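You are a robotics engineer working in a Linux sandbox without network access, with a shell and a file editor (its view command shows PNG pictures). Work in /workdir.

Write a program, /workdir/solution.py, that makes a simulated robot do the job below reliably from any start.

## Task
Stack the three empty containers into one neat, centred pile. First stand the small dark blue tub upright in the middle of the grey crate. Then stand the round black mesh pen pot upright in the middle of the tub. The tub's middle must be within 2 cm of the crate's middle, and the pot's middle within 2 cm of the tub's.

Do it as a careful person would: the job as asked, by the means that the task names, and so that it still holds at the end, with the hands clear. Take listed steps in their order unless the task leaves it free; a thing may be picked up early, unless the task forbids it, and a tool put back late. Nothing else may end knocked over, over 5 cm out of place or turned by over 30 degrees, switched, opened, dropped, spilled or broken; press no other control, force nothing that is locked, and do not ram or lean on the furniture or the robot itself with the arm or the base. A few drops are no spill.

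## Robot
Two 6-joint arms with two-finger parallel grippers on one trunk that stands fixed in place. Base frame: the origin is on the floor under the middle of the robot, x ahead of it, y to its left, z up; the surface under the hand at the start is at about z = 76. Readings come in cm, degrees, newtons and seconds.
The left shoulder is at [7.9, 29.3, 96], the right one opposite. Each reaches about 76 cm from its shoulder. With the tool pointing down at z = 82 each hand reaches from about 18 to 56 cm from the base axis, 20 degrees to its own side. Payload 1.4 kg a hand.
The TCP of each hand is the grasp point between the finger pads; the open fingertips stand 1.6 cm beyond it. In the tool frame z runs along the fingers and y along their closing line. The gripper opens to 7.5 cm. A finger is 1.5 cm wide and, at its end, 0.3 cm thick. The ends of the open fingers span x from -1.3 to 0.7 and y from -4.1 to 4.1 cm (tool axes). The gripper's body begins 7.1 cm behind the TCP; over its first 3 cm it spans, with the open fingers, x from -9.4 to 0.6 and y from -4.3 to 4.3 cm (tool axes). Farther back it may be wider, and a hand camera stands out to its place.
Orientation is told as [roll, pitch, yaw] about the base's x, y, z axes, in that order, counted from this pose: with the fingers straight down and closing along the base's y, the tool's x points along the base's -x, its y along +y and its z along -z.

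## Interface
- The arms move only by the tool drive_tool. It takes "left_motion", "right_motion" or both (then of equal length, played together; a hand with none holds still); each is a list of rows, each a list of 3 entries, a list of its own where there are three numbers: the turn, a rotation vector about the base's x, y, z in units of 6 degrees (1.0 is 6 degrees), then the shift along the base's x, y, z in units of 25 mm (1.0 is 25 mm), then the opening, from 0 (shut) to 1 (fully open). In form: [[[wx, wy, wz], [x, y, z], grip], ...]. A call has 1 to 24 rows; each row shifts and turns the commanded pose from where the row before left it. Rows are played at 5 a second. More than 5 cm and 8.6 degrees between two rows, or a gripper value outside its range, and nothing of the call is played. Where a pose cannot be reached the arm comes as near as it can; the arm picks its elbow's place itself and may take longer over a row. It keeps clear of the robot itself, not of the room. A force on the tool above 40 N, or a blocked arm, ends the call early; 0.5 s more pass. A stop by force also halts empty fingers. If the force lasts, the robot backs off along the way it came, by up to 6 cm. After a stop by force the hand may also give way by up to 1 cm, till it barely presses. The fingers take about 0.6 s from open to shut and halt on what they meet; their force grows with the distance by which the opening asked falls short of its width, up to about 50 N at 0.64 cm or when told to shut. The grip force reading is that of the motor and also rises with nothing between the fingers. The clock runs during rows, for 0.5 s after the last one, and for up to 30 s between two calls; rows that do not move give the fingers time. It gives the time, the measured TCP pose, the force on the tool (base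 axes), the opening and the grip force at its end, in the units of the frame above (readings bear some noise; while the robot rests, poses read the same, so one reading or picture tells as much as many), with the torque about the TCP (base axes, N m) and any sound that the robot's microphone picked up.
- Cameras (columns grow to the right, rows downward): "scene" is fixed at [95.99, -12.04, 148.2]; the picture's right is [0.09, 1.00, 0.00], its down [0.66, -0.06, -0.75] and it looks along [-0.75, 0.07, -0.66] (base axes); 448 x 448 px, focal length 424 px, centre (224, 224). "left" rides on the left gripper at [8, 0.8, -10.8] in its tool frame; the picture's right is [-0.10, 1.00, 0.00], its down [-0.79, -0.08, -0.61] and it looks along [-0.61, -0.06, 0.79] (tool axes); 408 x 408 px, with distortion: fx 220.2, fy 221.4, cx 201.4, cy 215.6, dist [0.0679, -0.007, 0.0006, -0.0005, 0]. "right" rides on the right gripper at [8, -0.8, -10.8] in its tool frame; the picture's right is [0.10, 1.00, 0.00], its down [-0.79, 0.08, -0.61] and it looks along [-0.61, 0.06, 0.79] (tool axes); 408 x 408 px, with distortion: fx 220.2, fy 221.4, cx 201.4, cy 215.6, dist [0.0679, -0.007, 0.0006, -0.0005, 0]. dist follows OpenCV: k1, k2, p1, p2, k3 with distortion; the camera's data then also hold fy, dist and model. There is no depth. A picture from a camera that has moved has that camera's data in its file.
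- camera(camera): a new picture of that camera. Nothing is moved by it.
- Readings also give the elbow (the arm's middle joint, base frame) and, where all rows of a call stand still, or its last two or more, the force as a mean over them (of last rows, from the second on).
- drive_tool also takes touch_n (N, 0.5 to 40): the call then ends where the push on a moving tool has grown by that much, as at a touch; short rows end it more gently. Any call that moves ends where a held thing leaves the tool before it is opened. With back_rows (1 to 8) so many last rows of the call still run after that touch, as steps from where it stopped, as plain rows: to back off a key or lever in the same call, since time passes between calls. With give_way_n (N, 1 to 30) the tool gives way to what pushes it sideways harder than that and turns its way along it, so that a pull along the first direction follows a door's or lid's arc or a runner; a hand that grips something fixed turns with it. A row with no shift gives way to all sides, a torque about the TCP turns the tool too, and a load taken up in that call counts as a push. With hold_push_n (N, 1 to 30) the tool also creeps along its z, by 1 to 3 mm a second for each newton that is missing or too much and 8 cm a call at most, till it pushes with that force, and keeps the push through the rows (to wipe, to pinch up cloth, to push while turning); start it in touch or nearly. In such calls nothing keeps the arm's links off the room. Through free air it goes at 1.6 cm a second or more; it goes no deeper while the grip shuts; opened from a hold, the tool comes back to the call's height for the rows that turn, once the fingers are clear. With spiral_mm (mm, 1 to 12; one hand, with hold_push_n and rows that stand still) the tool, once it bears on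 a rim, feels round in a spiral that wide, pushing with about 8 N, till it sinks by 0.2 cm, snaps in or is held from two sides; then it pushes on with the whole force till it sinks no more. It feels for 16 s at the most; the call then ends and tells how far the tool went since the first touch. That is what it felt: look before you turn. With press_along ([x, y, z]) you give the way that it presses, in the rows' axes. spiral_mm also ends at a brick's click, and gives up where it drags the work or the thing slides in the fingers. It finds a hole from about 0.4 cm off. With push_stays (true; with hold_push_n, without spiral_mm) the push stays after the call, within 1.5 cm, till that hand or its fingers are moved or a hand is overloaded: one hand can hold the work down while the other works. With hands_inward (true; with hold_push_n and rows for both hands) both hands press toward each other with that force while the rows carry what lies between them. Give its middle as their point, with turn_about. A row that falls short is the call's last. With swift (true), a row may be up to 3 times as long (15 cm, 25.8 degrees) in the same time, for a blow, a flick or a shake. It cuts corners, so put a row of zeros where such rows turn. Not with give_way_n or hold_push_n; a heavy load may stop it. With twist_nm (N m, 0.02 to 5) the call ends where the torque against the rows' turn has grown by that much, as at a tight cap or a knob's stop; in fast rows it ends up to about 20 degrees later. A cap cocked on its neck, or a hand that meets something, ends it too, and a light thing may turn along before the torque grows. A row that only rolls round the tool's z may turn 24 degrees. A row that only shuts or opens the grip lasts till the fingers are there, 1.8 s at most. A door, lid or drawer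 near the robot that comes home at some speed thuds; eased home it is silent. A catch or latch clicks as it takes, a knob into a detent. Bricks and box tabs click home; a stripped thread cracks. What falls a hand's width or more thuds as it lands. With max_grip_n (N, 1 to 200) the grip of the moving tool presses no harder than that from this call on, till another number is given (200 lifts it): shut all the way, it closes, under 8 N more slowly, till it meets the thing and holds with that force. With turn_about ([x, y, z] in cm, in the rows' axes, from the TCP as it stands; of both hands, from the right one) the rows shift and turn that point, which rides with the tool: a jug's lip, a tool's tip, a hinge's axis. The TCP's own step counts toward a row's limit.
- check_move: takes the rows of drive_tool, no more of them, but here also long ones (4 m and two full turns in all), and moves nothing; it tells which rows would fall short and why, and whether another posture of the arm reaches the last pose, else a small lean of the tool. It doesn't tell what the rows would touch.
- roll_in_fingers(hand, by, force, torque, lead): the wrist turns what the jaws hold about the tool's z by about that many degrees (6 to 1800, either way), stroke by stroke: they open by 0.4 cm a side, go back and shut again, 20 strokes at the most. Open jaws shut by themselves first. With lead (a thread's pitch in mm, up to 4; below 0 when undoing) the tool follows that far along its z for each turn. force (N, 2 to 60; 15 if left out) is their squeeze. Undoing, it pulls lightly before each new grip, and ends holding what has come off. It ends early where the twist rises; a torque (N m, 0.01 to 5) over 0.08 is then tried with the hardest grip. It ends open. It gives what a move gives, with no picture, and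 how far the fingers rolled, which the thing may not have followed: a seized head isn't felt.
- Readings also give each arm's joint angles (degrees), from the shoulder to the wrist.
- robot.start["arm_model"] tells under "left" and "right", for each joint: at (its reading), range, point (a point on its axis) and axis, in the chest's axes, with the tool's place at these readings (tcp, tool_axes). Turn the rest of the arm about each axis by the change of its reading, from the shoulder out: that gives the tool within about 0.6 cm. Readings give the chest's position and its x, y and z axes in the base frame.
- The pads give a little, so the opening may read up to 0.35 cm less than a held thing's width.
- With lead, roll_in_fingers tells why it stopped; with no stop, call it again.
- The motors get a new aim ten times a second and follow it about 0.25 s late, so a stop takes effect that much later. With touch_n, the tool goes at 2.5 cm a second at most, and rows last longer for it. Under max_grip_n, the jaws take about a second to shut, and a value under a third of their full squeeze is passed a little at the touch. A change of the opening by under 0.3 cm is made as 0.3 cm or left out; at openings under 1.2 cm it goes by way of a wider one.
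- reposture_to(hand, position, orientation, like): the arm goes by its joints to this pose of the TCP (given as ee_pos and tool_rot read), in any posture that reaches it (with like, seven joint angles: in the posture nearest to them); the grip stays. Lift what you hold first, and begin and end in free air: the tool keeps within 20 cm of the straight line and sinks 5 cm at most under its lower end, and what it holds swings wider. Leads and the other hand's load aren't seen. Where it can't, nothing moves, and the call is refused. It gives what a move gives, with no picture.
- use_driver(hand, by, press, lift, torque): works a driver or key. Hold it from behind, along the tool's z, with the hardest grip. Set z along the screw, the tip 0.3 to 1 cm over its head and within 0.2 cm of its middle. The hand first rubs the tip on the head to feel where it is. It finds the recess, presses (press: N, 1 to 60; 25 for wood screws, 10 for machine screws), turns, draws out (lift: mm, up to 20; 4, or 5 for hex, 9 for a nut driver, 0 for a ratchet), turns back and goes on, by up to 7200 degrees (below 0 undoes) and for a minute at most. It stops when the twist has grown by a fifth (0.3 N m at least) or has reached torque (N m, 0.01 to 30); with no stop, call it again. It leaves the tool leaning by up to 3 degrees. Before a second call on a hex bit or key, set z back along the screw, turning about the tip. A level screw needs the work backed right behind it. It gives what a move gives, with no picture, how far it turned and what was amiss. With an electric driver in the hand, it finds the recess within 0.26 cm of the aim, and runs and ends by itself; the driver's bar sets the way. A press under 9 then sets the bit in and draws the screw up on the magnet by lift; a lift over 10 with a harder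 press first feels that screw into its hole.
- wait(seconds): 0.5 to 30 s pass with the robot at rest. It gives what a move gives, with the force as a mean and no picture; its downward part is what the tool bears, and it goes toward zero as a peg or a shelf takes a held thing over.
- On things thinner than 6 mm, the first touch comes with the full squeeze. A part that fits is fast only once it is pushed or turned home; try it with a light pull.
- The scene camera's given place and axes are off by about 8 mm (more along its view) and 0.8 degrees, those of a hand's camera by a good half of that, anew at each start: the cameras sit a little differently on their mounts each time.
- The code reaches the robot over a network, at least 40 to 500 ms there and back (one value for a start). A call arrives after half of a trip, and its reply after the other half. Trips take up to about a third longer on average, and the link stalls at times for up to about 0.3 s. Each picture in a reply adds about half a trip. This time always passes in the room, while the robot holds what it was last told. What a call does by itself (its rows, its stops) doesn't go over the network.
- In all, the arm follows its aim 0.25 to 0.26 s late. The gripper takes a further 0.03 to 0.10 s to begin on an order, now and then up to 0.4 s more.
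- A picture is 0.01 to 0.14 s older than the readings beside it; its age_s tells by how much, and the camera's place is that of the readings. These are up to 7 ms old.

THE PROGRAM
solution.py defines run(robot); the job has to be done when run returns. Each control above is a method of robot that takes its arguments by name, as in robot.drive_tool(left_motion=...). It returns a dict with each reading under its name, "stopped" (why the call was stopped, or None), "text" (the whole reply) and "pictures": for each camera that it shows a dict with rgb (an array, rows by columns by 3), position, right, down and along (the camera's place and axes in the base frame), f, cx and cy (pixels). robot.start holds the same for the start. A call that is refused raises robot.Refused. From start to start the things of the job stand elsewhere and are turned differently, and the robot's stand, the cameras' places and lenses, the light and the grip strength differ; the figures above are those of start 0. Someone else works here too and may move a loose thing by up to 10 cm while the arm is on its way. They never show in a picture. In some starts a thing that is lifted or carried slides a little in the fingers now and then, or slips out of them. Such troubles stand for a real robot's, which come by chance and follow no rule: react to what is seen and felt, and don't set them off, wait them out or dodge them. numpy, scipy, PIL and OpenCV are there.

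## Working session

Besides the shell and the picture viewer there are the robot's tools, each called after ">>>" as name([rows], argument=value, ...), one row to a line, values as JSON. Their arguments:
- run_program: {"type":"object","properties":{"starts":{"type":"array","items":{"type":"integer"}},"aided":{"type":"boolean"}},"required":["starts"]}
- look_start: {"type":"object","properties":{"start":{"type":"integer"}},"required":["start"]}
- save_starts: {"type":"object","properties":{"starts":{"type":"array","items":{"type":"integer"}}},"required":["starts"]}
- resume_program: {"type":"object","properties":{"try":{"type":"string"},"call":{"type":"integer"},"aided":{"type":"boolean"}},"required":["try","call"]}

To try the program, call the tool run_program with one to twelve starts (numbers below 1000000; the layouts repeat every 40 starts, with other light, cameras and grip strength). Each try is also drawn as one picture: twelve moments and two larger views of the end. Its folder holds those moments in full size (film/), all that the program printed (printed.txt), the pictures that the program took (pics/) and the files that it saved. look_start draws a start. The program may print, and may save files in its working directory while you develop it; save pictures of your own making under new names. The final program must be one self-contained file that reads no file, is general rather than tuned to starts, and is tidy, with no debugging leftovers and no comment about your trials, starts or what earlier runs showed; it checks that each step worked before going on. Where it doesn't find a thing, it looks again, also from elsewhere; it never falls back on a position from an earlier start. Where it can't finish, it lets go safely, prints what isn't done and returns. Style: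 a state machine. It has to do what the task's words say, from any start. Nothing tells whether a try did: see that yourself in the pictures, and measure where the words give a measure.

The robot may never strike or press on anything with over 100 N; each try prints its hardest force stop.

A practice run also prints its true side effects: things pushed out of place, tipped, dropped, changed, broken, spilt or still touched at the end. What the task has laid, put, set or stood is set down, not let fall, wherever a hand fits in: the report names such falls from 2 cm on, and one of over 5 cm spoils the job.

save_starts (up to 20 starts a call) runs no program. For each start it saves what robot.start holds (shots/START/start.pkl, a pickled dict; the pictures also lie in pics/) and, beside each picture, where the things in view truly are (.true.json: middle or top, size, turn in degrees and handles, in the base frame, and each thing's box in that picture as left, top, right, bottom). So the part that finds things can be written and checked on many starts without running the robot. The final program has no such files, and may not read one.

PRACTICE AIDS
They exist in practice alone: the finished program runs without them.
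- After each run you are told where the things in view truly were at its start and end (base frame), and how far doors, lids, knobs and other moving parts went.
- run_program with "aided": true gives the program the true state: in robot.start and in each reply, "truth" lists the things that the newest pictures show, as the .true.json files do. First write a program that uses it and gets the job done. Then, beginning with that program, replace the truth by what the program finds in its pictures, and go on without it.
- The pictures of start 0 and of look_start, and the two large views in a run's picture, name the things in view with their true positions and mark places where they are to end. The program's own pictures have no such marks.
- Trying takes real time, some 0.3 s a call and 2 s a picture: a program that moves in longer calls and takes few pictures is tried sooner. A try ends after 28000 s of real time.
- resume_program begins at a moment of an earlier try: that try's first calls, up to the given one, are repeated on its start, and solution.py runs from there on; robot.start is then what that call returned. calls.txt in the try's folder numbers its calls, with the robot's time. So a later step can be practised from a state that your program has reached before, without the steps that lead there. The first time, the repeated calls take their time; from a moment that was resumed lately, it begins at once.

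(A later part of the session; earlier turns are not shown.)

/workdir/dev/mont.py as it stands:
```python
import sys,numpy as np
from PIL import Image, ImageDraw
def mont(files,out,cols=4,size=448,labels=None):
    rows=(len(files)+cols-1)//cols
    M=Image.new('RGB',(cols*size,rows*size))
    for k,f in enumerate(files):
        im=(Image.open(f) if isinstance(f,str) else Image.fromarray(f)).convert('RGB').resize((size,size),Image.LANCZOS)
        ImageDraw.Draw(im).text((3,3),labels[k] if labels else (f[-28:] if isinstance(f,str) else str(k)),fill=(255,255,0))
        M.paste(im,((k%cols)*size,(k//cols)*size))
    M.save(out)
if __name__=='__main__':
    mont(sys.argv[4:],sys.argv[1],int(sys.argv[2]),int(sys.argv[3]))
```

>>> run_program(starts=[240,241,242,243,244,245,246,247,248,249], aided=true)

```text
start 240: the program ran to its end; ended at 252 s after 101 calls; force stops 0; side effects: none; picture: runs/031_start240/film.png
truly, at the start (base frame, cm): small plastic tub middle [39.0, 24.0, 80.5], turned 0.0 degrees; crate top [42.0, -7.0, 77.2], turned -90.0 degrees; pen pot middle [33.0, -37.0, 80.9], turned -90.0 degrees; small plastic tub top [39.0, 24.0, 76.3], turned 0.0 degrees; hand-out crate middle [42.0, -7.0, 84.5], turned -90.0 degrees
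truly, at the end (base frame, cm): small plastic tub middle [41.9, -6.9, 81.7], turned 0.0 degrees; crate top [42.0, -7.0, 77.2], turned -90.0 degrees; pen pot middle [41.9, -6.9, 82.4], turned -125.0 degrees; small plastic tub top [41.9, -6.9, 77.5], turned 0.0 degrees; packing card middle [45.0, -46.0, 76.0], turned -86.0 degrees; hand-out crate middle [42.0, -7.0, 84.5], turned -90.0 degrees; rubber stamp middle [39.0, -65.0, 79.9], turned -80.0 degrees
DROP [30.2, -33.9, 94.8] [-1.2, -0.2, 0.0]
carry: the held thing left the tool (harness)
Done: the tub is 0.1 cm off the crate's middle, the pot 0.1 cm off the tub's.

start 241: the program ran to its end; ended at 523 s after 209 calls; force stops 0; side effects: none; picture: runs/031_start241/film.png
truly, at the start (base frame, cm): small plastic tub middle [39.0, 29.0, 80.5], turned 0.0 degrees; crate top [42.0, -2.0, 77.2], turned -90.0 degrees; pen pot middle [33.0, -32.0, 80.9], turned -90.0 degrees; small plastic tub top [39.0, 29.0, 76.3], turned 0.0 degrees; hand-out crate middle [42.0, -2.0, 84.5], turned -90.0 degrees; wet wipe pack middle [28.4, 78.8, 78.5], turned -40.0 degrees; travel wipe sachet middle [30.3, 83.8, 81.5], turned -78.0 degrees; wet wipe pack middle [45.2, 80.9, 83.6], turned -7.0 degrees; wet wipe pack middle [36.4, 85.9, 78.5], turned -37.0 degrees; packing card middle [45.0, -41.0, 76.0], turned -86.0 degrees
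truly, at the end (base frame, cm): small plastic tub middle [41.7, -1.9, 81.7], turned -91.0 degrees; crate top [42.0, -2.0, 77.2], turned -90.0 degrees; pen pot middle [41.8, -1.9, 82.4], turned -78.0 degrees; small plastic tub top [41.7, -1.9, 77.5], turned -91.0 degrees; packing card middle [45.6, -42.0, 76.0], turned -86.0 degrees; rubber stamp middle [39.0, -60.0, 79.9], turned -80.0 degrees; hand-out crate middle [42.0, -2.0, 84.5], turned -90.0 degrees
truly, parts that move: kitchen scale tare button slides from 0 (shut) to 2 (open) mm: -0 at the start, -0 to -0 on the way, -0 at the end
DROP [36.7, -30.2, 105.8] [1.1, -0.4, 0.0]
carry: the held thing left the tool (harness)
Done: the tub is 0.3 cm off the crate's middle, the pot 0.5 cm off the tub's.

start 242: the program ran to its end; ended at 430 s after 188 calls; force stops 0; side effects: none; picture: runs/031_start242/film.png
truly, at the start (base frame, cm): small plastic tub middle [49.0, 29.0, 80.5], turned 0.0 degrees; crate top [52.0, -2.0, 77.2], turned -90.0 degrees; pen pot middle [43.0, -32.0, 80.9], turned -90.0 degrees; small plastic tub top [49.0, 29.0, 76.3], turned 0.0 degrees; hand-out crate middle [52.0, -2.0, 84.5], turned -90.0 degrees; wet wipe pack middle [38.4, 78.8, 78.5], turned -40.0 degrees; travel wipe sachet middle [40.3, 83.8, 81.5], turned -78.0 degrees; packing card middle [55.0, -41.0, 76.0], turned -86.0 degrees
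truly, at the end (base frame, cm): small plastic tub middle [52.3, -1.9, 81.7], turned -90.0 degrees; crate top [52.0, -2.0, 77.2], turned -90.0 degrees; pen pot middle [52.6, -1.5, 82.4], turned -158.0 degrees; packing card middle [55.0, -41.0, 76.0], turned -86.0 degrees
truly, parts that move: kitchen scale tare button slides from 0 (shut) to 2 (open) mm: -0 at the start, -0 to -0 on the way, -0 at the end
carry: the left arm stopped in row 13 (left hand): the held thing left the tool; the commanded pose is now the measured one
DROP [46.3, -34.6, 91.5] [-1.0, 0.6, 0.0]
carry: the held thing left the tool (harness)
Done: the tub is 0.3 cm off the crate's middle, the pot 0.6 cm off the tub's.

start 243: the program ran to its end; ended at 460 s after 192 calls; force stops 0; side effects: none; picture: runs/031_start243/film.png
truly, at the start (base frame, cm): small plastic tub middle [44.0, 24.0, 80.5], turned 0.0 degrees; crate top [47.0, -7.0, 77.2], turned -90.0 degrees; pen pot middle [38.0, -37.0, 80.9], turned -90.0 degrees; small plastic tub top [44.0, 24.0, 76.3], turned 0.0 degrees; hand-out crate middle [47.0, -7.0, 84.5], turned -90.0 degrees; packing card middle [50.0, -46.0, 76.0], turned -86.0 degrees
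truly, at the end (base frame, cm): small plastic tub middle [47.0, -7.3, 81.7], turned -90.0 degrees; pen pot middle [47.1, -7.2, 82.4], turned 75.0 degrees; hand-out crate middle [47.0, -7.0, 84.5], turned -90.0 degrees; packing card middle [51.7, -47.3, 76.0], turned -98.0 degrees
truly, parts that move: kitchen scale tare button slides from 0 (shut) to 2 (open) mm: -0 at the start, -0 to -0 on the way, -0 at the end
DROP [42.0, -39.5, 101.1] [0.6, 1.0, 0.0]
carry: the held thing left the tool (harness)
search: the right arm stopped in row 8 (right hand): the held thing left the tool; the commanded pose is now the measured one
Done: the tub is 0.2 cm off the crate's middle, the pot 0.4 cm off the tub's.

start 244: the program ran to its end; ended at 761 s after 290 calls; force stops 0; side effects: pens was dropped, not set down; pen pot was let fall 16 cm into its place; picture: runs/031_start244/film.png
truly, at the start (base frame, cm): small plastic tub middle [44.0, 34.0, 80.5], turned 0.0 degrees; crate top [47.0, 3.0, 77.2], turned -90.0 degrees; pen pot middle [38.0, -27.0, 80.9], turned -90.0 degrees; small plastic tub top [44.0, 34.0, 76.3], turned 0.0 degrees; hand-out crate middle [47.0, 3.0, 84.5], turned -90.0 degrees; wet wipe pack middle [33.4, 83.8, 78.5], turned -40.0 degrees; travel wipe sachet middle [35.3, 88.8, 81.5], turned -78.0 degrees; wet wipe pack middle [50.2, 85.9, 83.6], turned -7.0 degrees; wet wipe pack middle [41.4, 90.9, 78.5], turned -37.0 degrees; wet wipe pack middle [60.8, 81.2, 78.5], turned -4.0 degrees
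truly, at the end (base frame, cm): small plastic tub middle [47.3, 4.8, 81.7], turned -92.0 degrees; crate top [47.0, 3.0, 77.2], turned -90.0 degrees; pen pot middle [41.0, -11.1, 82.1], turned -107.0 degrees; small plastic tub top [47.3, 4.8, 77.5], turned -92.0 degrees; packing card middle [50.0, -36.0, 76.0], turned -86.0 degrees; rubber stamp middle [44.0, -55.0, 79.9], turned -80.0 degrees; hand-out crate middle [47.0, 3.0, 84.5], turned -90.0 degrees
truly, parts that move: kitchen scale tare button slides from 0 (shut) to 2 (open) mm: -0 at the start, -0 to -0 on the way, -0 at the end
DROP [44.4, -16.9, 106.3] [-1.2, 0.1, 0.0]
carry: the held thing left the tool (harness)
grasp: the pot is not between the fingers
grasp: the pot is not between the fingers
grasp: the pot is not between the fingers
grasp: the pot is not between the fingers
grasp: the pot is not between the fingers
grasp: the pot is not between the fingers
grasp: the pot is not between the fingers
grasp: the pot is not between the fingers
grasp: the pot is not between the fingers
grasp: the pot is not between the fingers
grasp: the pot is not between the fingers
grasp: the pot is not between the fingers
Not done: the tub is not seen standing in the middle of the crate.
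Not done: the pot is not seen standing in the middle of the tub.

start 245: the program ran to its end; ended at 295 s after 108 calls; force stops 0; side effects: none; picture: runs/031_start245/film.png
truly, at the start (base frame, cm): small plastic tub middle [49.0, 24.0, 80.5], turned 0.0 degrees; crate top [52.0, -7.0, 77.2], turned -90.0 degrees; pen pot middle [43.0, -37.0, 80.9], turned -90.0 degrees; small plastic tub top [49.0, 24.0, 76.3], turned 0.0 degrees; hand-out crate middle [52.0, -7.0, 84.5], turned -90.0 degrees; wet wipe pack middle [38.4, 73.8, 78.5], turned -40.0 degrees; packing card middle [55.0, -46.0, 76.0], turned -86.0 degrees; travel wipe sachet middle [40.3, 78.8, 81.5], turned -78.0 degrees
truly, at the end (base frame, cm): small plastic tub middle [52.5, -7.2, 81.7], turned -90.0 degrees; crate top [52.0, -7.0, 77.2], turned -90.0 degrees; pen pot middle [52.9, -7.2, 82.4], turned -83.0 degrees; hand-out crate middle [52.0, -7.0, 84.5], turned -90.0 degrees; packing card middle [55.3, -46.1, 76.0], turned -86.0 degrees
truly, parts that move: kitchen scale tare button slides from 0 (shut) to 2 (open) mm: -0 at the start, -0 to -0 on the way, -0 at the end
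DROP [45.5, -39.4, 97.0] [-1.0, -0.7, 0.0]
carry: the held thing left the tool (harness)
Done: the tub is 0.6 cm off the crate's middle, the pot 0.5 cm off the tub's.

start 246: the program ran to its end; ended at 311 s after 132 calls; force stops 0; side effects: none; picture: runs/031_start246/film.png
truly, at the start (base frame, cm): small plastic tub middle [44.0, 29.0, 80.5], turned 0.0 degrees; crate top [47.0, -2.0, 77.2], turned -90.0 degrees; pen pot middle [38.0, -32.0, 80.9], turned -90.0 degrees; small plastic tub top [44.0, 29.0, 76.3], turned 0.0 degrees; hand-out crate middle [47.0, -2.0, 84.5], turned -90.0 degrees; packing card middle [50.0, -41.0, 76.0], turned -86.0 degrees
truly, at the end (base frame, cm): small plastic tub middle [46.9, -2.1, 81.7], turned -90.0 degrees; pen pot middle [47.2, -1.9, 82.4], turned -149.0 degrees; packing card middle [50.0, -41.0, 76.0], turned -86.0 degrees; rubber stamp middle [44.0, -60.0, 79.9], turned -80.0 degrees; hand-out crate middle [47.0, -2.0, 84.5], turned -90.0 degrees
truly, parts that move: kitchen scale tare button slides from 0 (shut) to 2 (open) mm: -0 at the start, -0 to -0 on the way, -0 at the end
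DROP [40.2, -34.4, 95.6] [-1.2, -0.2, 0.0]
carry: the held thing left the tool (harness)
Done: the tub is 0.0 cm off the crate's middle, the pot 0.3 cm off the tub's.

start 247: the program ran to its end; ended at 323 s after 144 calls; force stops 0; side effects: none; picture: runs/031_start247/film.png
truly, at the start (base frame, cm): small plastic tub middle [39.0, 24.0, 80.5], turned 0.0 degrees; crate top [42.0, -7.0, 77.2], turned -90.0 degrees; pen pot middle [33.0, -37.0, 80.9], turned -90.0 degrees; hand-out crate middle [42.0, -7.0, 84.5], turned -90.0 degrees; wet wipe pack middle [28.4, 73.8, 78.5], turned -40.0 degrees; wet wipe pack middle [45.2, 75.9, 83.6], turned -7.0 degrees; travel wipe sachet middle [30.3, 78.8, 81.5], turned -78.0 degrees; wet wipe pack middle [36.4, 80.9, 78.5], turned -37.0 degrees; wet wipe pack middle [55.8, 71.2, 78.5], turned -4.0 degrees; wet wipe pack middle [54.2, 81.5, 87.6], turned -88.0 degrees
truly, at the end (base frame, cm): small plastic tub middle [41.8, -6.9, 81.7], turned 0.0 degrees; pen pot middle [42.0, -7.0, 82.4], turned 79.0 degrees; small plastic tub top [41.8, -6.9, 77.5], turned 0.0 degrees; packing card middle [45.0, -46.0, 76.0], turned -86.0 degrees; hand-out crate middle [42.0, -7.0, 84.5], turned -90.0 degrees
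DROP [32.8, -38.9, 92.8] [-0.9, 0.8, 0.0]
carry: the held thing left the tool (harness)
Done: the tub is 0.4 cm off the crate's middle, the pot 0.5 cm off the tub's.

start 248: the program ran to its end; ended at 696 s after 191 calls; force stops 0; side effects: pens was dropped, not set down; pen pot was let fall 20 cm into its place; picture: runs/031_start248/film.png
truly, at the start (base frame, cm): small plastic tub middle [49.0, 24.0, 80.5], turned 0.0 degrees; crate top [52.0, -7.0, 77.2], turned -90.0 degrees; pen pot middle [43.0, -37.0, 80.9], turned -90.0 degrees; small plastic tub top [49.0, 24.0, 76.3], turned 0.0 degrees; hand-out crate middle [52.0, -7.0, 84.5], turned -90.0 degrees; wet wipe pack middle [38.4, 73.8, 78.5], turned -40.0 degrees; travel wipe sachet middle [40.3, 78.8, 81.5], turned -78.0 degrees; wet wipe pack middle [55.2, 75.9, 83.6], turned -7.0 degrees; wet wipe pack middle [46.4, 80.9, 78.5], turned -37.0 degrees; wet wipe pack middle [64.2, 81.5, 87.6], turned -88.0 degrees; wet wipe pack middle [54.7, 89.8, 83.4], turned -165.0 degrees; wet wipe pack middle [51.4, 90.6, 78.5], turned -33.0 degrees
truly, at the end (base frame, cm): small plastic tub middle [52.4, -5.5, 81.7], turned -93.0 degrees; pen pot middle [46.4, -21.3, 82.1], turned -69.0 degrees; small plastic tub top [52.4, -5.5, 77.5], turned -93.0 degrees; hand-out crate middle [52.0, -7.0, 84.5], turned -90.0 degrees; packing card middle [55.0, -46.0, 76.0], turned -86.0 degrees
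DROP [48.1, -30.7, 106.1] [1.1, 0.3, 0.0]
carry: the held thing left the tool (harness)
decide: no grip is within reach for the next move
decide: no grip is within reach for the next move
decide: no grip is within reach for the next move
decide: no grip is within reach for the next move
decide: no grip is within reach for the next move
decide: no grip is within reach for the next move
decide: no grip is within reach for the next move
decide: no grip is within reach for the next move
decide: no grip is within reach for the next move
decide: no grip is within reach for the next move
decide: no grip is within reach for the next move
decide: no grip is within reach for the next move
decide: no grip is within reach for the next move
decide: no grip is within reach for the next move
decide: no grip is within reach for the next move
Not done: the tub is not seen standing in the middle of the crate.
Not done: the pot is not seen standing in the middle of the tub.

start 249: the program ran to its end; ended at 597 s after 162 calls; force stops 0; side effects: pens tipped; pens was dropped, not set down; pen pot was let fall 18 cm into its place; picture: runs/031_start249/film.png
truly, at the start (base frame, cm): small plastic tub middle [49.0, 39.0, 80.5], turned 0.0 degrees; crate top [52.0, 8.0, 77.2], turned -90.0 degrees; pen pot middle [43.0, -22.0, 80.9], turned -90.0 degrees; small plastic tub top [49.0, 39.0, 76.3], turned 0.0 degrees; hand-out crate middle [52.0, 8.0, 84.5], turned -90.0 degrees; packing card middle [55.0, -31.0, 76.0], turned -86.0 degrees; wet wipe pack middle [38.4, 88.8, 78.5], turned -40.0 degrees
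truly, at the end (base frame, cm): small plastic tub middle [52.7, 7.7, 81.7], turned -89.0 degrees; crate top [52.0, 8.0, 77.2], turned -90.0 degrees; pen pot middle [53.7, 12.5, 81.5], turned 0.0 degrees; small plastic tub top [52.7, 7.7, 77.5], turned -89.0 degrees; rubber stamp middle [49.0, -50.0, 79.9], turned -80.0 degrees; packing card middle [55.0, -31.0, 76.0], turned -86.0 degrees; hand-out crate middle [52.0, 8.0, 84.5], turned -90.0 degrees
DROP [52.0, -5.0, 102.5] [1.2, -0.2, 0.0]
carry: the held thing left the tool (harness)
decide: no grip is within reach for the next move
decide: no grip is within reach for the next move
decide: no grip is within reach for the next move
decide: no grip is within reach for the next move
decide: no grip is within reach for the next move
decide: no grip is within reach for the next move
decide: no grip is within reach for the next move
decide: no grip is within reach for the next move
decide: no grip is within reach for the next move
decide: no grip is within reach for the next move
decide: no grip is within reach for the next move
decide: no grip is within reach for the next move
decide: no grip is within reach for the next move
decide: no grip is within reach for the next move
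decide: no grip is within reach for the next move
Not done: the pot is not seen standing in the middle of the tub.
```

```bash
cd /workdir && cp solution_v6_11of12.py solution.py && sed -n '/DROP/,$p' runs/031_start244/dbg.txt | cut -c1-260 | head -42; echo; sed -n '/DROP/,$p' runs/031_start248/dbg.txt | cut -c1-260 | head -16; echo;  sed -n '/DROP/,$p' runs/031_start249/dbg.txt | cut -c1-260 | head -14; echo; sed -n '/DROP/,$p' runs/031_start243/dbg.txt | cut -c1-220 | head -40
```

```text
DROP [44.4, -16.9, 106.3] [-1.2, 0.1, 0.0]
    #69 r n4 [44.4, -17.0, 106.0] [8.7, -29.9, 29.5] F[7.2, 0.6, 3.9] w1.87 t167.1 
carry: the held thing left the tool (harness)
 == recover t167.1 cpu87
    #70 r n3 [44.4, -17.0, 106.0] [8.8, -29.9, 29.5] F[-0.4, 0.4, -1.7] w2.18 t168.3 
   path n5 margin 11.20 start 11.2 mid 11.2 spare 5.1 4.7 top 106 to [36.7, -14.7, 106.0, -0.0, -18.0, 26.5] 0.0s
    #71 r n5 [36.6, -14.8, 106.5] [-1.7, -21.3, 28.6] F[3.7, 2.2, 3.5] w2.18 t170.0 
    #72 r n3 [36.4, -14.9, 106.5] [-1.9, -21.2, 28.5] F[2.1, 1.2, 0.5] w7.48 t171.6 
  look16 ['c', 't', 'p'] miss[] c[47.3, 3.1, 84.5]e[0.3, 0.1, 0.0] t[47.8, 4.9, 81.8]e[0.5, 0.1, 0.0] p[41.5, -11.1, 82.1]e[0.5, -0.0, 0.0] h[0.2, -0.3, -0.4][0.0, 2.3, 1.7] sc0.71/365 st0.69/160 sp0.45/183 rc0.68/317 rt0.62/183 rp0.41/135 22.0s 
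 == decide t171.6 cpu109
   plan right pot->None merit 2.51 margin 2.50 grip[3.6, -1.3, 7.2] [45.1, -12.4, 84.4, 0.0, 0.0, 90.0] [41.1, -29.8, 83.2, 0.0, 0.0, 60.0]
 == approach t171.6 cpu110
    #75 r n3 [36.4, -15.0, 106.5] [-1.9, -21.0, 28.4] F[0.4, 0.1, 0.6] w3.59 t196.5 
   path n13 margin 2.90 start 11.5 mid 3.5 spare 4.5 3.4 top 106 to [45.1, -12.4, 92.3, 0.0, 0.0, 90.0] 0.1s
    #76 r n13 [45.0, -12.0, 93.5] [-0.4, -3.4, 91.4] F[3.2, 2.0, 2.1] w3.59 t199.8 
  look17 ['p'] miss['p'] c[47.3, 3.1, 84.5]e[0.3, 0.1, 0.0] t[47.9, 4.9, 81.8]e[0.6, 0.1, 0.0] h[0.3, -0.7, -0.1][-1.5, 1.1, 2.6] sc0.72/328 st0.68/160 rc0.65/157 rt0.59/70 1.9s 
 == decide t199.8 cpu112
 == search t199.8 cpu112
   path n19 margin 2.78 start -1.3 mid 5.0 spare 3.5 2.3 top 107 to [28.0, -32.1, 107.0, 0.0, -18.0, 0.0] 0.3s
    #79 r n20 [27.9, -31.5, 107.4] [-2.1, -19.7, 3.5] F[1.6, 1.3, 1.6] w3.59 t207.0 
   path n12 margin 11.35 start 12.4 mid 11.7 spare 2.1 2.2 top 107 to [41.0, 15.0, 106.0, 0.0, -18.0, -23.2] 0.1s
    #80 l n12 [40.7, 15.0, 105.9] [-1.2, -18.1, -23.0] F[-5.1, 1.9, -4.6] w7.45 t210.1 
  look18 ['p'] miss[] c[47.2, 3.1, 84.5]e[0.2, 0.1, 0.0] t[47.9, 4.9, 81.8]e[0.6, 0.1, 0.0] p[41.7, -10.9, 82.1]e[0.7, 0.2, 0.0] h[0.7, 0.1, 0.1][-1.0, 0.7, -0.8] sc0.72/355 st0.71/160 sp0.46/181 lc0.70/272 lt0.68/203 lp0.54/178 16.8s 
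 == decide t210.1 cpu129
   plan right pot->None merit 2.51 margin 2.50 grip[3.6, -1.3, 7.2] [45.3, -12.1, 84.4, 0.0, 0.0, 90.0] [41.1, -29.8, 83.2, 0.0, 0.0, 60.0]
 == approach t210.1 cpu131
   path n10 margin 11.56 start 12.0 mid 11.6 spare 2.7 2.6 top 107 to [28.0, 32.1, 107.0, 0.0, -18.0, 0.0] 0.0s
    #83 l n10 [27.5, 32.2, 106.8] [-0.4, -19.4, -0.7] F[2.6, -1.0, 3.4] w7.45 t232.2 
   path n21 margin 3.11 start 14.4 mid 3.8 spare 2.6 2.9 top 107 to [45.3, -12.1, 92.3, 0.0, 0.0, 90.0] 0.3s
    #84 r n21 [44.8, -11.5, 93.2] [-1.1, -2.0, 92.5] F[-6.5, -4.6, -2.3] w3.59 t237.3 
  look19 ['p'] miss[] c[47.3, 3.1, 84.5]e[0.3, 0.1, 0.0] t[47.9, 5.0, 81.8]e[0.6, 0.2, 0.0] p[41.6, -10.9, 82.1]e[0.6, 0.2, 0.0] h[0.3, -0.6, -0.1][-1.4, 1.2, 2.4] sc0.71/331 st0.76/144 sp0.45/113 rc0.61/163 rt0.59/74 rp0.48/102 2.1s 
    #87 r n3 [45.2, -11.5, 90.6] [-2.0, -1.5, 92.6] F[0.3, 0.9, 1.3] w3.59 t241.0 
  look20 ['p'] miss[] c[47.3, 3.2, 84.5]e[0.3, 0.2, 0.0] t[47.9, 5.0, 81.8]e[0.6, 0.2, 0.0] p[41.6, -10.9, 82.1]e[0.6, 0.2, 0.0] h[0.4, -0.6, -0.3][-1.5, 1.2, 2.3] sc0.73/323 st0.75/144 sp0.59/48 rc0.68/108 rt0.47/41 rp0.49/75 1.4s 
 == grasp t241.0 cpu135
    #90 r n6 [45.1, -11.6, 85.0] [-1.9, -1.2, 92.6] F[0.2, -1.9, 2.2] w3.59 t245.8 
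  look21 ['p'] miss['p'] c[47.2, 3.2, 84.5]e[0.2, 0.2, 0.0] t[47.9, 5.0, 81.8]e[0.6, 0.2, 0.0] h[0.5, -0.6, -0.3][-1.4, 1.4, 2.4] sc0.75/316 st0.77/129 rc0.76/33 rt0.85/7 1.5s 
grasp: the pot is not between the fingers
 == recover t245.8 cpu137
    #93 r n8 [44.6, -11.8, 90.6] [-0.2, -0.3, 92.6] F[-4.2, -2.9, -2.0] w3.59 t249.9 
    #94 r n2 [45.2, -11.5, 92.4] [-2.0, -1.2, 92.6] F[2.2, 0.0, -1.5] w3.59 t250.9 
   path n13 margin 2.65 start -2.5 mid 4.1 spare 3.9 2.3 top 106 to [35.5, -14.2, 106.0, -0.0, -18.0, 28.2] 0.1s
    #95 r n14 [35.1, -13.4, 106.6] [-2.0, -19.4, 31.1] F[6.2, 3.5, 5.5] w3.59 t254.4 

DROP [48.1, -30.7, 106.1] [1.1, 0.3, 0.0]
    #100 r n4 [48.3, -30.6, 106.0] [-12.5, -22.3, 35.9] F[9.3, -0.3, 6.1] w1.84 t209.9 
carry: the held thing left the tool (harness)
 == recover t209.9 cpu113
    #101 r n3 [48.3, -30.6, 106.0] [-12.6, -22.2, 35.9] F[4.5, -1.2, 2.9] w2.23 t211.2 
   path n6 margin 11.24 start 11.2 mid 11.2 spare 3.7 3.5 top 106 to [40.1, -28.4, 106.0, -0.0, -18.0, 2.6] 0.0s
    #102 r n6 [40.0, -28.4, 106.1] [-1.9, -18.5, 4.8] F[6.0, -1.8, 4.8] w2.23 t213.0 
    #103 r n3 [39.9, -28.4, 106.0] [-1.9, -18.2, 4.8] F[0.9, -0.4, -0.2] w7.5 t214.7 
  look23 ['c', 't', 'p'] miss[] c[52.3, -7.0, 84.5]e[0.3, -0.0, 0.0] t[52.9, -5.5, 81.8]e[0.5, 0.0, 0.0] p[46.4, -21.2, 81.8]e[0.3, -0.1, -0.3]tilt95/0 h[0.0, -0.0, 0.3][-0.1, -1.5, 3.2] sc0.73/369 st0.70/156 sp0.58/142 rc0.53/259 rt0.60/176 rp0.38/72 23.8s 
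 == decide t214.7 cpu137
decide: no grip is within reach for the next move
 == recover t214.7 cpu137
    #106 r n7 [37.6, -28.5, 112.1] [-2.1, -22.5, 4.9] F[-4.4, -2.5, -6.2] w7.5 t241.0 
   path n7 margin 11.48 start 17.8 mid 12.9 spare 0.4 2.0 top 112 to [42.7, -20.8, 106.0, 0.0, -18.0, 14.0] 0.1s
    #107 r n7 [42.2, -21.0, 105.9] [-1.6, -17.0, 16.7] F[-6.6, -1.9, -5.5] w7.5 t243.1 
  look24 ['c', 't', 'p'] miss[] c[52.3, -7.1, 84.5]e[0.3, -0.1, 0.0] t[52.9, -5.6, 81.8]e[0.5, -0.1, 0.0] p[46.4, -21.3, 81.9]e[0.3, -0.2, -0.2]tilt85/0 h[0.0, 0.1, 0.3][0.4, -1.7, 2.9] sc0.73/369 st0.69/156 sp0.69/129 rc0.63/263 rt0.55/204 rp0.27/149 23.0s 

DROP [52.0, -5.0, 102.5] [1.2, -0.2, 0.0]
    #98 r n4 [51.8, -5.2, 103.4] [3.0, -41.1, 27.3] F[-8.4, -5.9, -5.4] w1.9 t213.7 
carry: the held thing left the tool (harness)
 == recover t213.7 cpu111
    #99 r n3 [51.9, -5.2, 103.4] [2.9, -40.9, 27.3] F[-4.7, -3.0, -2.6] w2.21 t215.0 
   path n10 margin 9.46 start 9.3 mid 9.7 spare 3.5 2.0 top 106 to [37.9, -9.6, 106.0, 0.0, -18.0, 32.5] 0.0s
    #100 r n10 [38.0, -9.3, 104.8] [0.2, -15.1, 30.9] F[0.5, -0.1, -1.9] w2.21 t217.6 
    #101 r n3 [38.0, -9.4, 105.0] [0.2, -15.4, 30.9] F[1.0, 0.6, 0.1] w7.49 t219.3 
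  look23 ['c', 't', 'p'] miss[] c[52.3, 7.8, 84.5]e[0.3, -0.2, 0.0] t[53.2, 7.5, 81.8]e[0.5, -0.2, 0.0] p[54.4, 12.3, 81.6]e[0.7, -0.2, 0.1]tilt94/90 h[-0.0, 0.2, 0.1][-1.9, -1.8, -0.9] sc0.77/372 st0.69/156 sp0.54/87 rc0.74/325 rt0.66/180 rp0.45/134 24.8s 
 == decide t219.3 cpu136
decide: no grip is within reach for the next move
 == recover t219.3 cpu136
    #104 r n7 [36.4, -10.6, 111.5] [0.5, -23.4, 30.7] F[-3.4, -2.1, -5.8] w7.49 t246.9 
   path n5 margin 11.35 start 16.8 mid 13.2 spare 0.6 2.2 top 112 to [34.7, -7.7, 106.0, 0.0, -18.0, 37.8] 0.0s

DROP [42.0, -39.5, 101.1] [0.6, 1.0, 0.0]
    #95 r n4 [41.1, -39.2, 101.0] [-20.0, -22.6, 40.6] F[5.2, -1.2, 2.5] w1.91 t204.9 
carry: the held thing left the tool (harness)
 == recover t204.9 cpu98
    #96 r n3 [41.1, -39.2, 101.0] [-19.9, -22.5, 40.6] F[3.6, -2.0, 1.5] w2.2 t206.2 
   path n7 margin 6.47 start 5.7 mid 7.3 spare 12.9 5.0 top 106 to [34.4, -35.0, 106.0, -0.0, -18.0, -10.0] 0.0s
    #97 r n7 [34.3, -35.3, 106.2] [-4.8, -20.7, -6.6] F[-2.6, 0.6, -5.0] w2.2 t208.4 
    #98 r n3 [34.2, -35.3, 106.4] [-4.8, -21.1, -6.8] F[0.0, -0.9, -1.3] w7.49 t210.3 
  look22 ['c', 't', 'p'] miss[] c[47.1, -7.1, 84.5]e[0.1, -0.1, 0.0] t[47.2, -7.3, 81.8]e[0.2, -0.0, 0.0] p[47.3, -50.6, 80.0]e[0.3, -0.2, -0.0]tilt91/90 h[-0.1, 0.1, -0.7][-1.5, 4.8, 1.5] sc0.58/165 st0.62/78 sp0.65/198
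 == decide t210.3 cpu119
 == drag t210.3 cpu135
   path n16 margin 4.13 start 11.8 mid 8.4 spare 4.8 0.9 top 106 to [47.3, -50.6, 89.0, 0.0, 0.0, -65.0] 0.1s
    #101 r n16 [47.1, -50.6, 89.7] [-2.2, -4.7, -63.0] F[-11.4, 6.4, -2.9] w7.49 t245.3 
  look23 ['p'] miss[] c[47.1, -7.2, 84.5]e[0.1, -0.2, 0.0] t[47.2, -7.2, 81.8]e[0.2, 0.1, 0.0] p[47.5, -50.9, 79.7]e[0.5, -0.5, -0.3]tilt90/90 h[0.2, 0.6, -0.5][-2.2, 4.0, 1.4] sc0.62/168 st0.63/78 sp0.64/188 rp0.74/198 
    #104 r n4 [47.6, -51.6, 86.9] [-1.5, -5.0, -63.8] F[0.1, -0.2, 2.8] w7.49 t259.3 
    #105 r n1 [47.3, -51.4, 86.1] [-2.4, -3.8, -63.8] F[0.4, 0.1, 1.5] w7.49 t260.2 
    #106 r n5 [47.3, -51.4, 84.0] [-2.6, -3.6, -63.8] F[-0.3, 0.5, 0.6] w7.49 t262.0 
    #107 r n8 [47.2, -51.5, 82.6] [-2.6, -3.7, -63.6] F[6.1, -3.0, 5.0] w7.49 t264.3 
    #108 r n5 [46.9, -51.1, 82.5] [-2.1, -4.0, -92.3] F[-3.0, 0.6, 4.8] w7.49 t266.1 
    #109 r n1 [47.0, -51.0, 82.5] [-2.2, -3.9, -93.9] F[-6.2, 2.7, 4.0] w7.49 t267.0 
    #110 r n4 [48.8, -52.0, 90.8] [1.7, -5.8, -94.9] F[-13.0, 7.2, -6.6] w7.49 t268.6 
  look24 ['p'] miss[] c[47.1, -7.3, 84.5] t[47.2, -7.3, 81.8]e[0.2, 0.0, 0.0] p[54.6, -57.3, 82.6]e[5.6, -6.3, -5.1]tilt47/89 h[0.3, 0.6, -0.7][0.1, 4.9, -0.2] sc0.62/166 st0.63/78 sp0.50/100 rp0.42/158 10.1s 
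 == decide t268.6 cpu157
   plan right pot->None merit 2.68 margin 3.00 grip[3.6, 0.2, 7.2] [50.7, -58.9, 81.5, 50.7, -22.8, -80.8] [35.0, -38.8, 83.2, 0.0, -20.0, -50.0]
 == approach t268.6 cpu159
    #113 r n3 [48.9, -51.9, 90.8] [1.8, -5.7, -95.1] F[-7.0, 4.1, -0.6] w7.31 t282.8 
   path n13 margin 2.76 start 2.4 mid 3.3 spare 0.8 2.8 top 91 to [44.8, -58.0, 85.8, 50.7, -22.8, -80.8] 0.1s
    #114 r n13 [42.8, -57.4, 86.5] [46.7, -24.0, -83.1] F[0.7, 0.1, 0.4] w6.95 t286.8 
  look25 ['p'] miss['p'] c[47.1, -7.3, 84.5] t[47.2, -7.3, 81.8]e[0.2, 0.0, 0.0] TRUE[46.4, -56.3, 83.1]tilt73yaw-7.0 h[0.3, 0.4, -0.5][0.1, 4.9, -0.2] sc0.62/166 st0.64/78 7.0s 
 == decide t286.8 cpu166
 == search t286.8 cpu166
   path n23 margin 1.87 start -10.6 mid 4.7 spare 13.3 2.5 top 107 to [28.0, -32.1, 107.0, 0.0, -18.0, 0.0] 0.2s
    #117 r n24 [38.7, -52.0, 100.4] [31.8, -23.1, -67.4] F[0.4, -1.1, -1.4] w3.56 t296.9 stopped in row 8 (right hand): the held thing left the tool; the commanded pose is now the measured one
search: the right arm stopped in row 8 (right hand): the held thing left the tool; the commanded pose is now the measured one
 == recover t296.9 cpu166
    #118 r n7 [34.9, -51.8, 105.3] [31.3, -22.4, -67.5] F[2.1, -1.2, -2.1] w3.56 t299.0 
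   path n8 margin 9.82 start 9.6 mid 10.0 spare 11.0 2.7 top 106 to [42.7, -48.6, 106.0, 0.0, -18.0, -26.9] 0.0s
    #119 r n8 [42.5, -48.9, 106.6] [0.6, -23.4, -27.5] F[-8.9, 2.8, -5.7] w3.56 t301.4 
    #120 r n3 [42.6, -49.0, 106.6] [0.6, -23.2, -27.3] F[-4.9, 1.5, -4.9] w7.49 t302.9 
  look26 ['c', 't', 'p'] miss[] c[47.1, -7.4, 84.5] t[47.2, -7.4, 81.8]e[0.2, -0.1, 0.0] p[56.6, -47.1, 79.9]e[0.3, -0.4, -0.1]tilt88/90 h[0.7, 0.8, -0.7][-0.2, 4.8, 0.1] sc0.63/167 st0.64/77 sp0.74/173 rc0.73/24 rp0.78/
```

```bash
cd /workdir && ls runs/031_start244 | head -8 | tr '\n' ' '; python dev/mont.py /tmp/m.png 4 500 runs/031_start244/look16_*.jpg runs/031_start244/look19_*right.jpg runs/031_start244/look21_*right.jpg runs/031_start248/look23_*.jpg runs/031_start248/look24_*right.jpg runs/031_start249/look23_*right.jpg
```

```text
calls.txt dbg.txt film film.png log.pkl look01_survey_left.jpg look01_survey_right.jpg look01_survey_scene.jpg 
```

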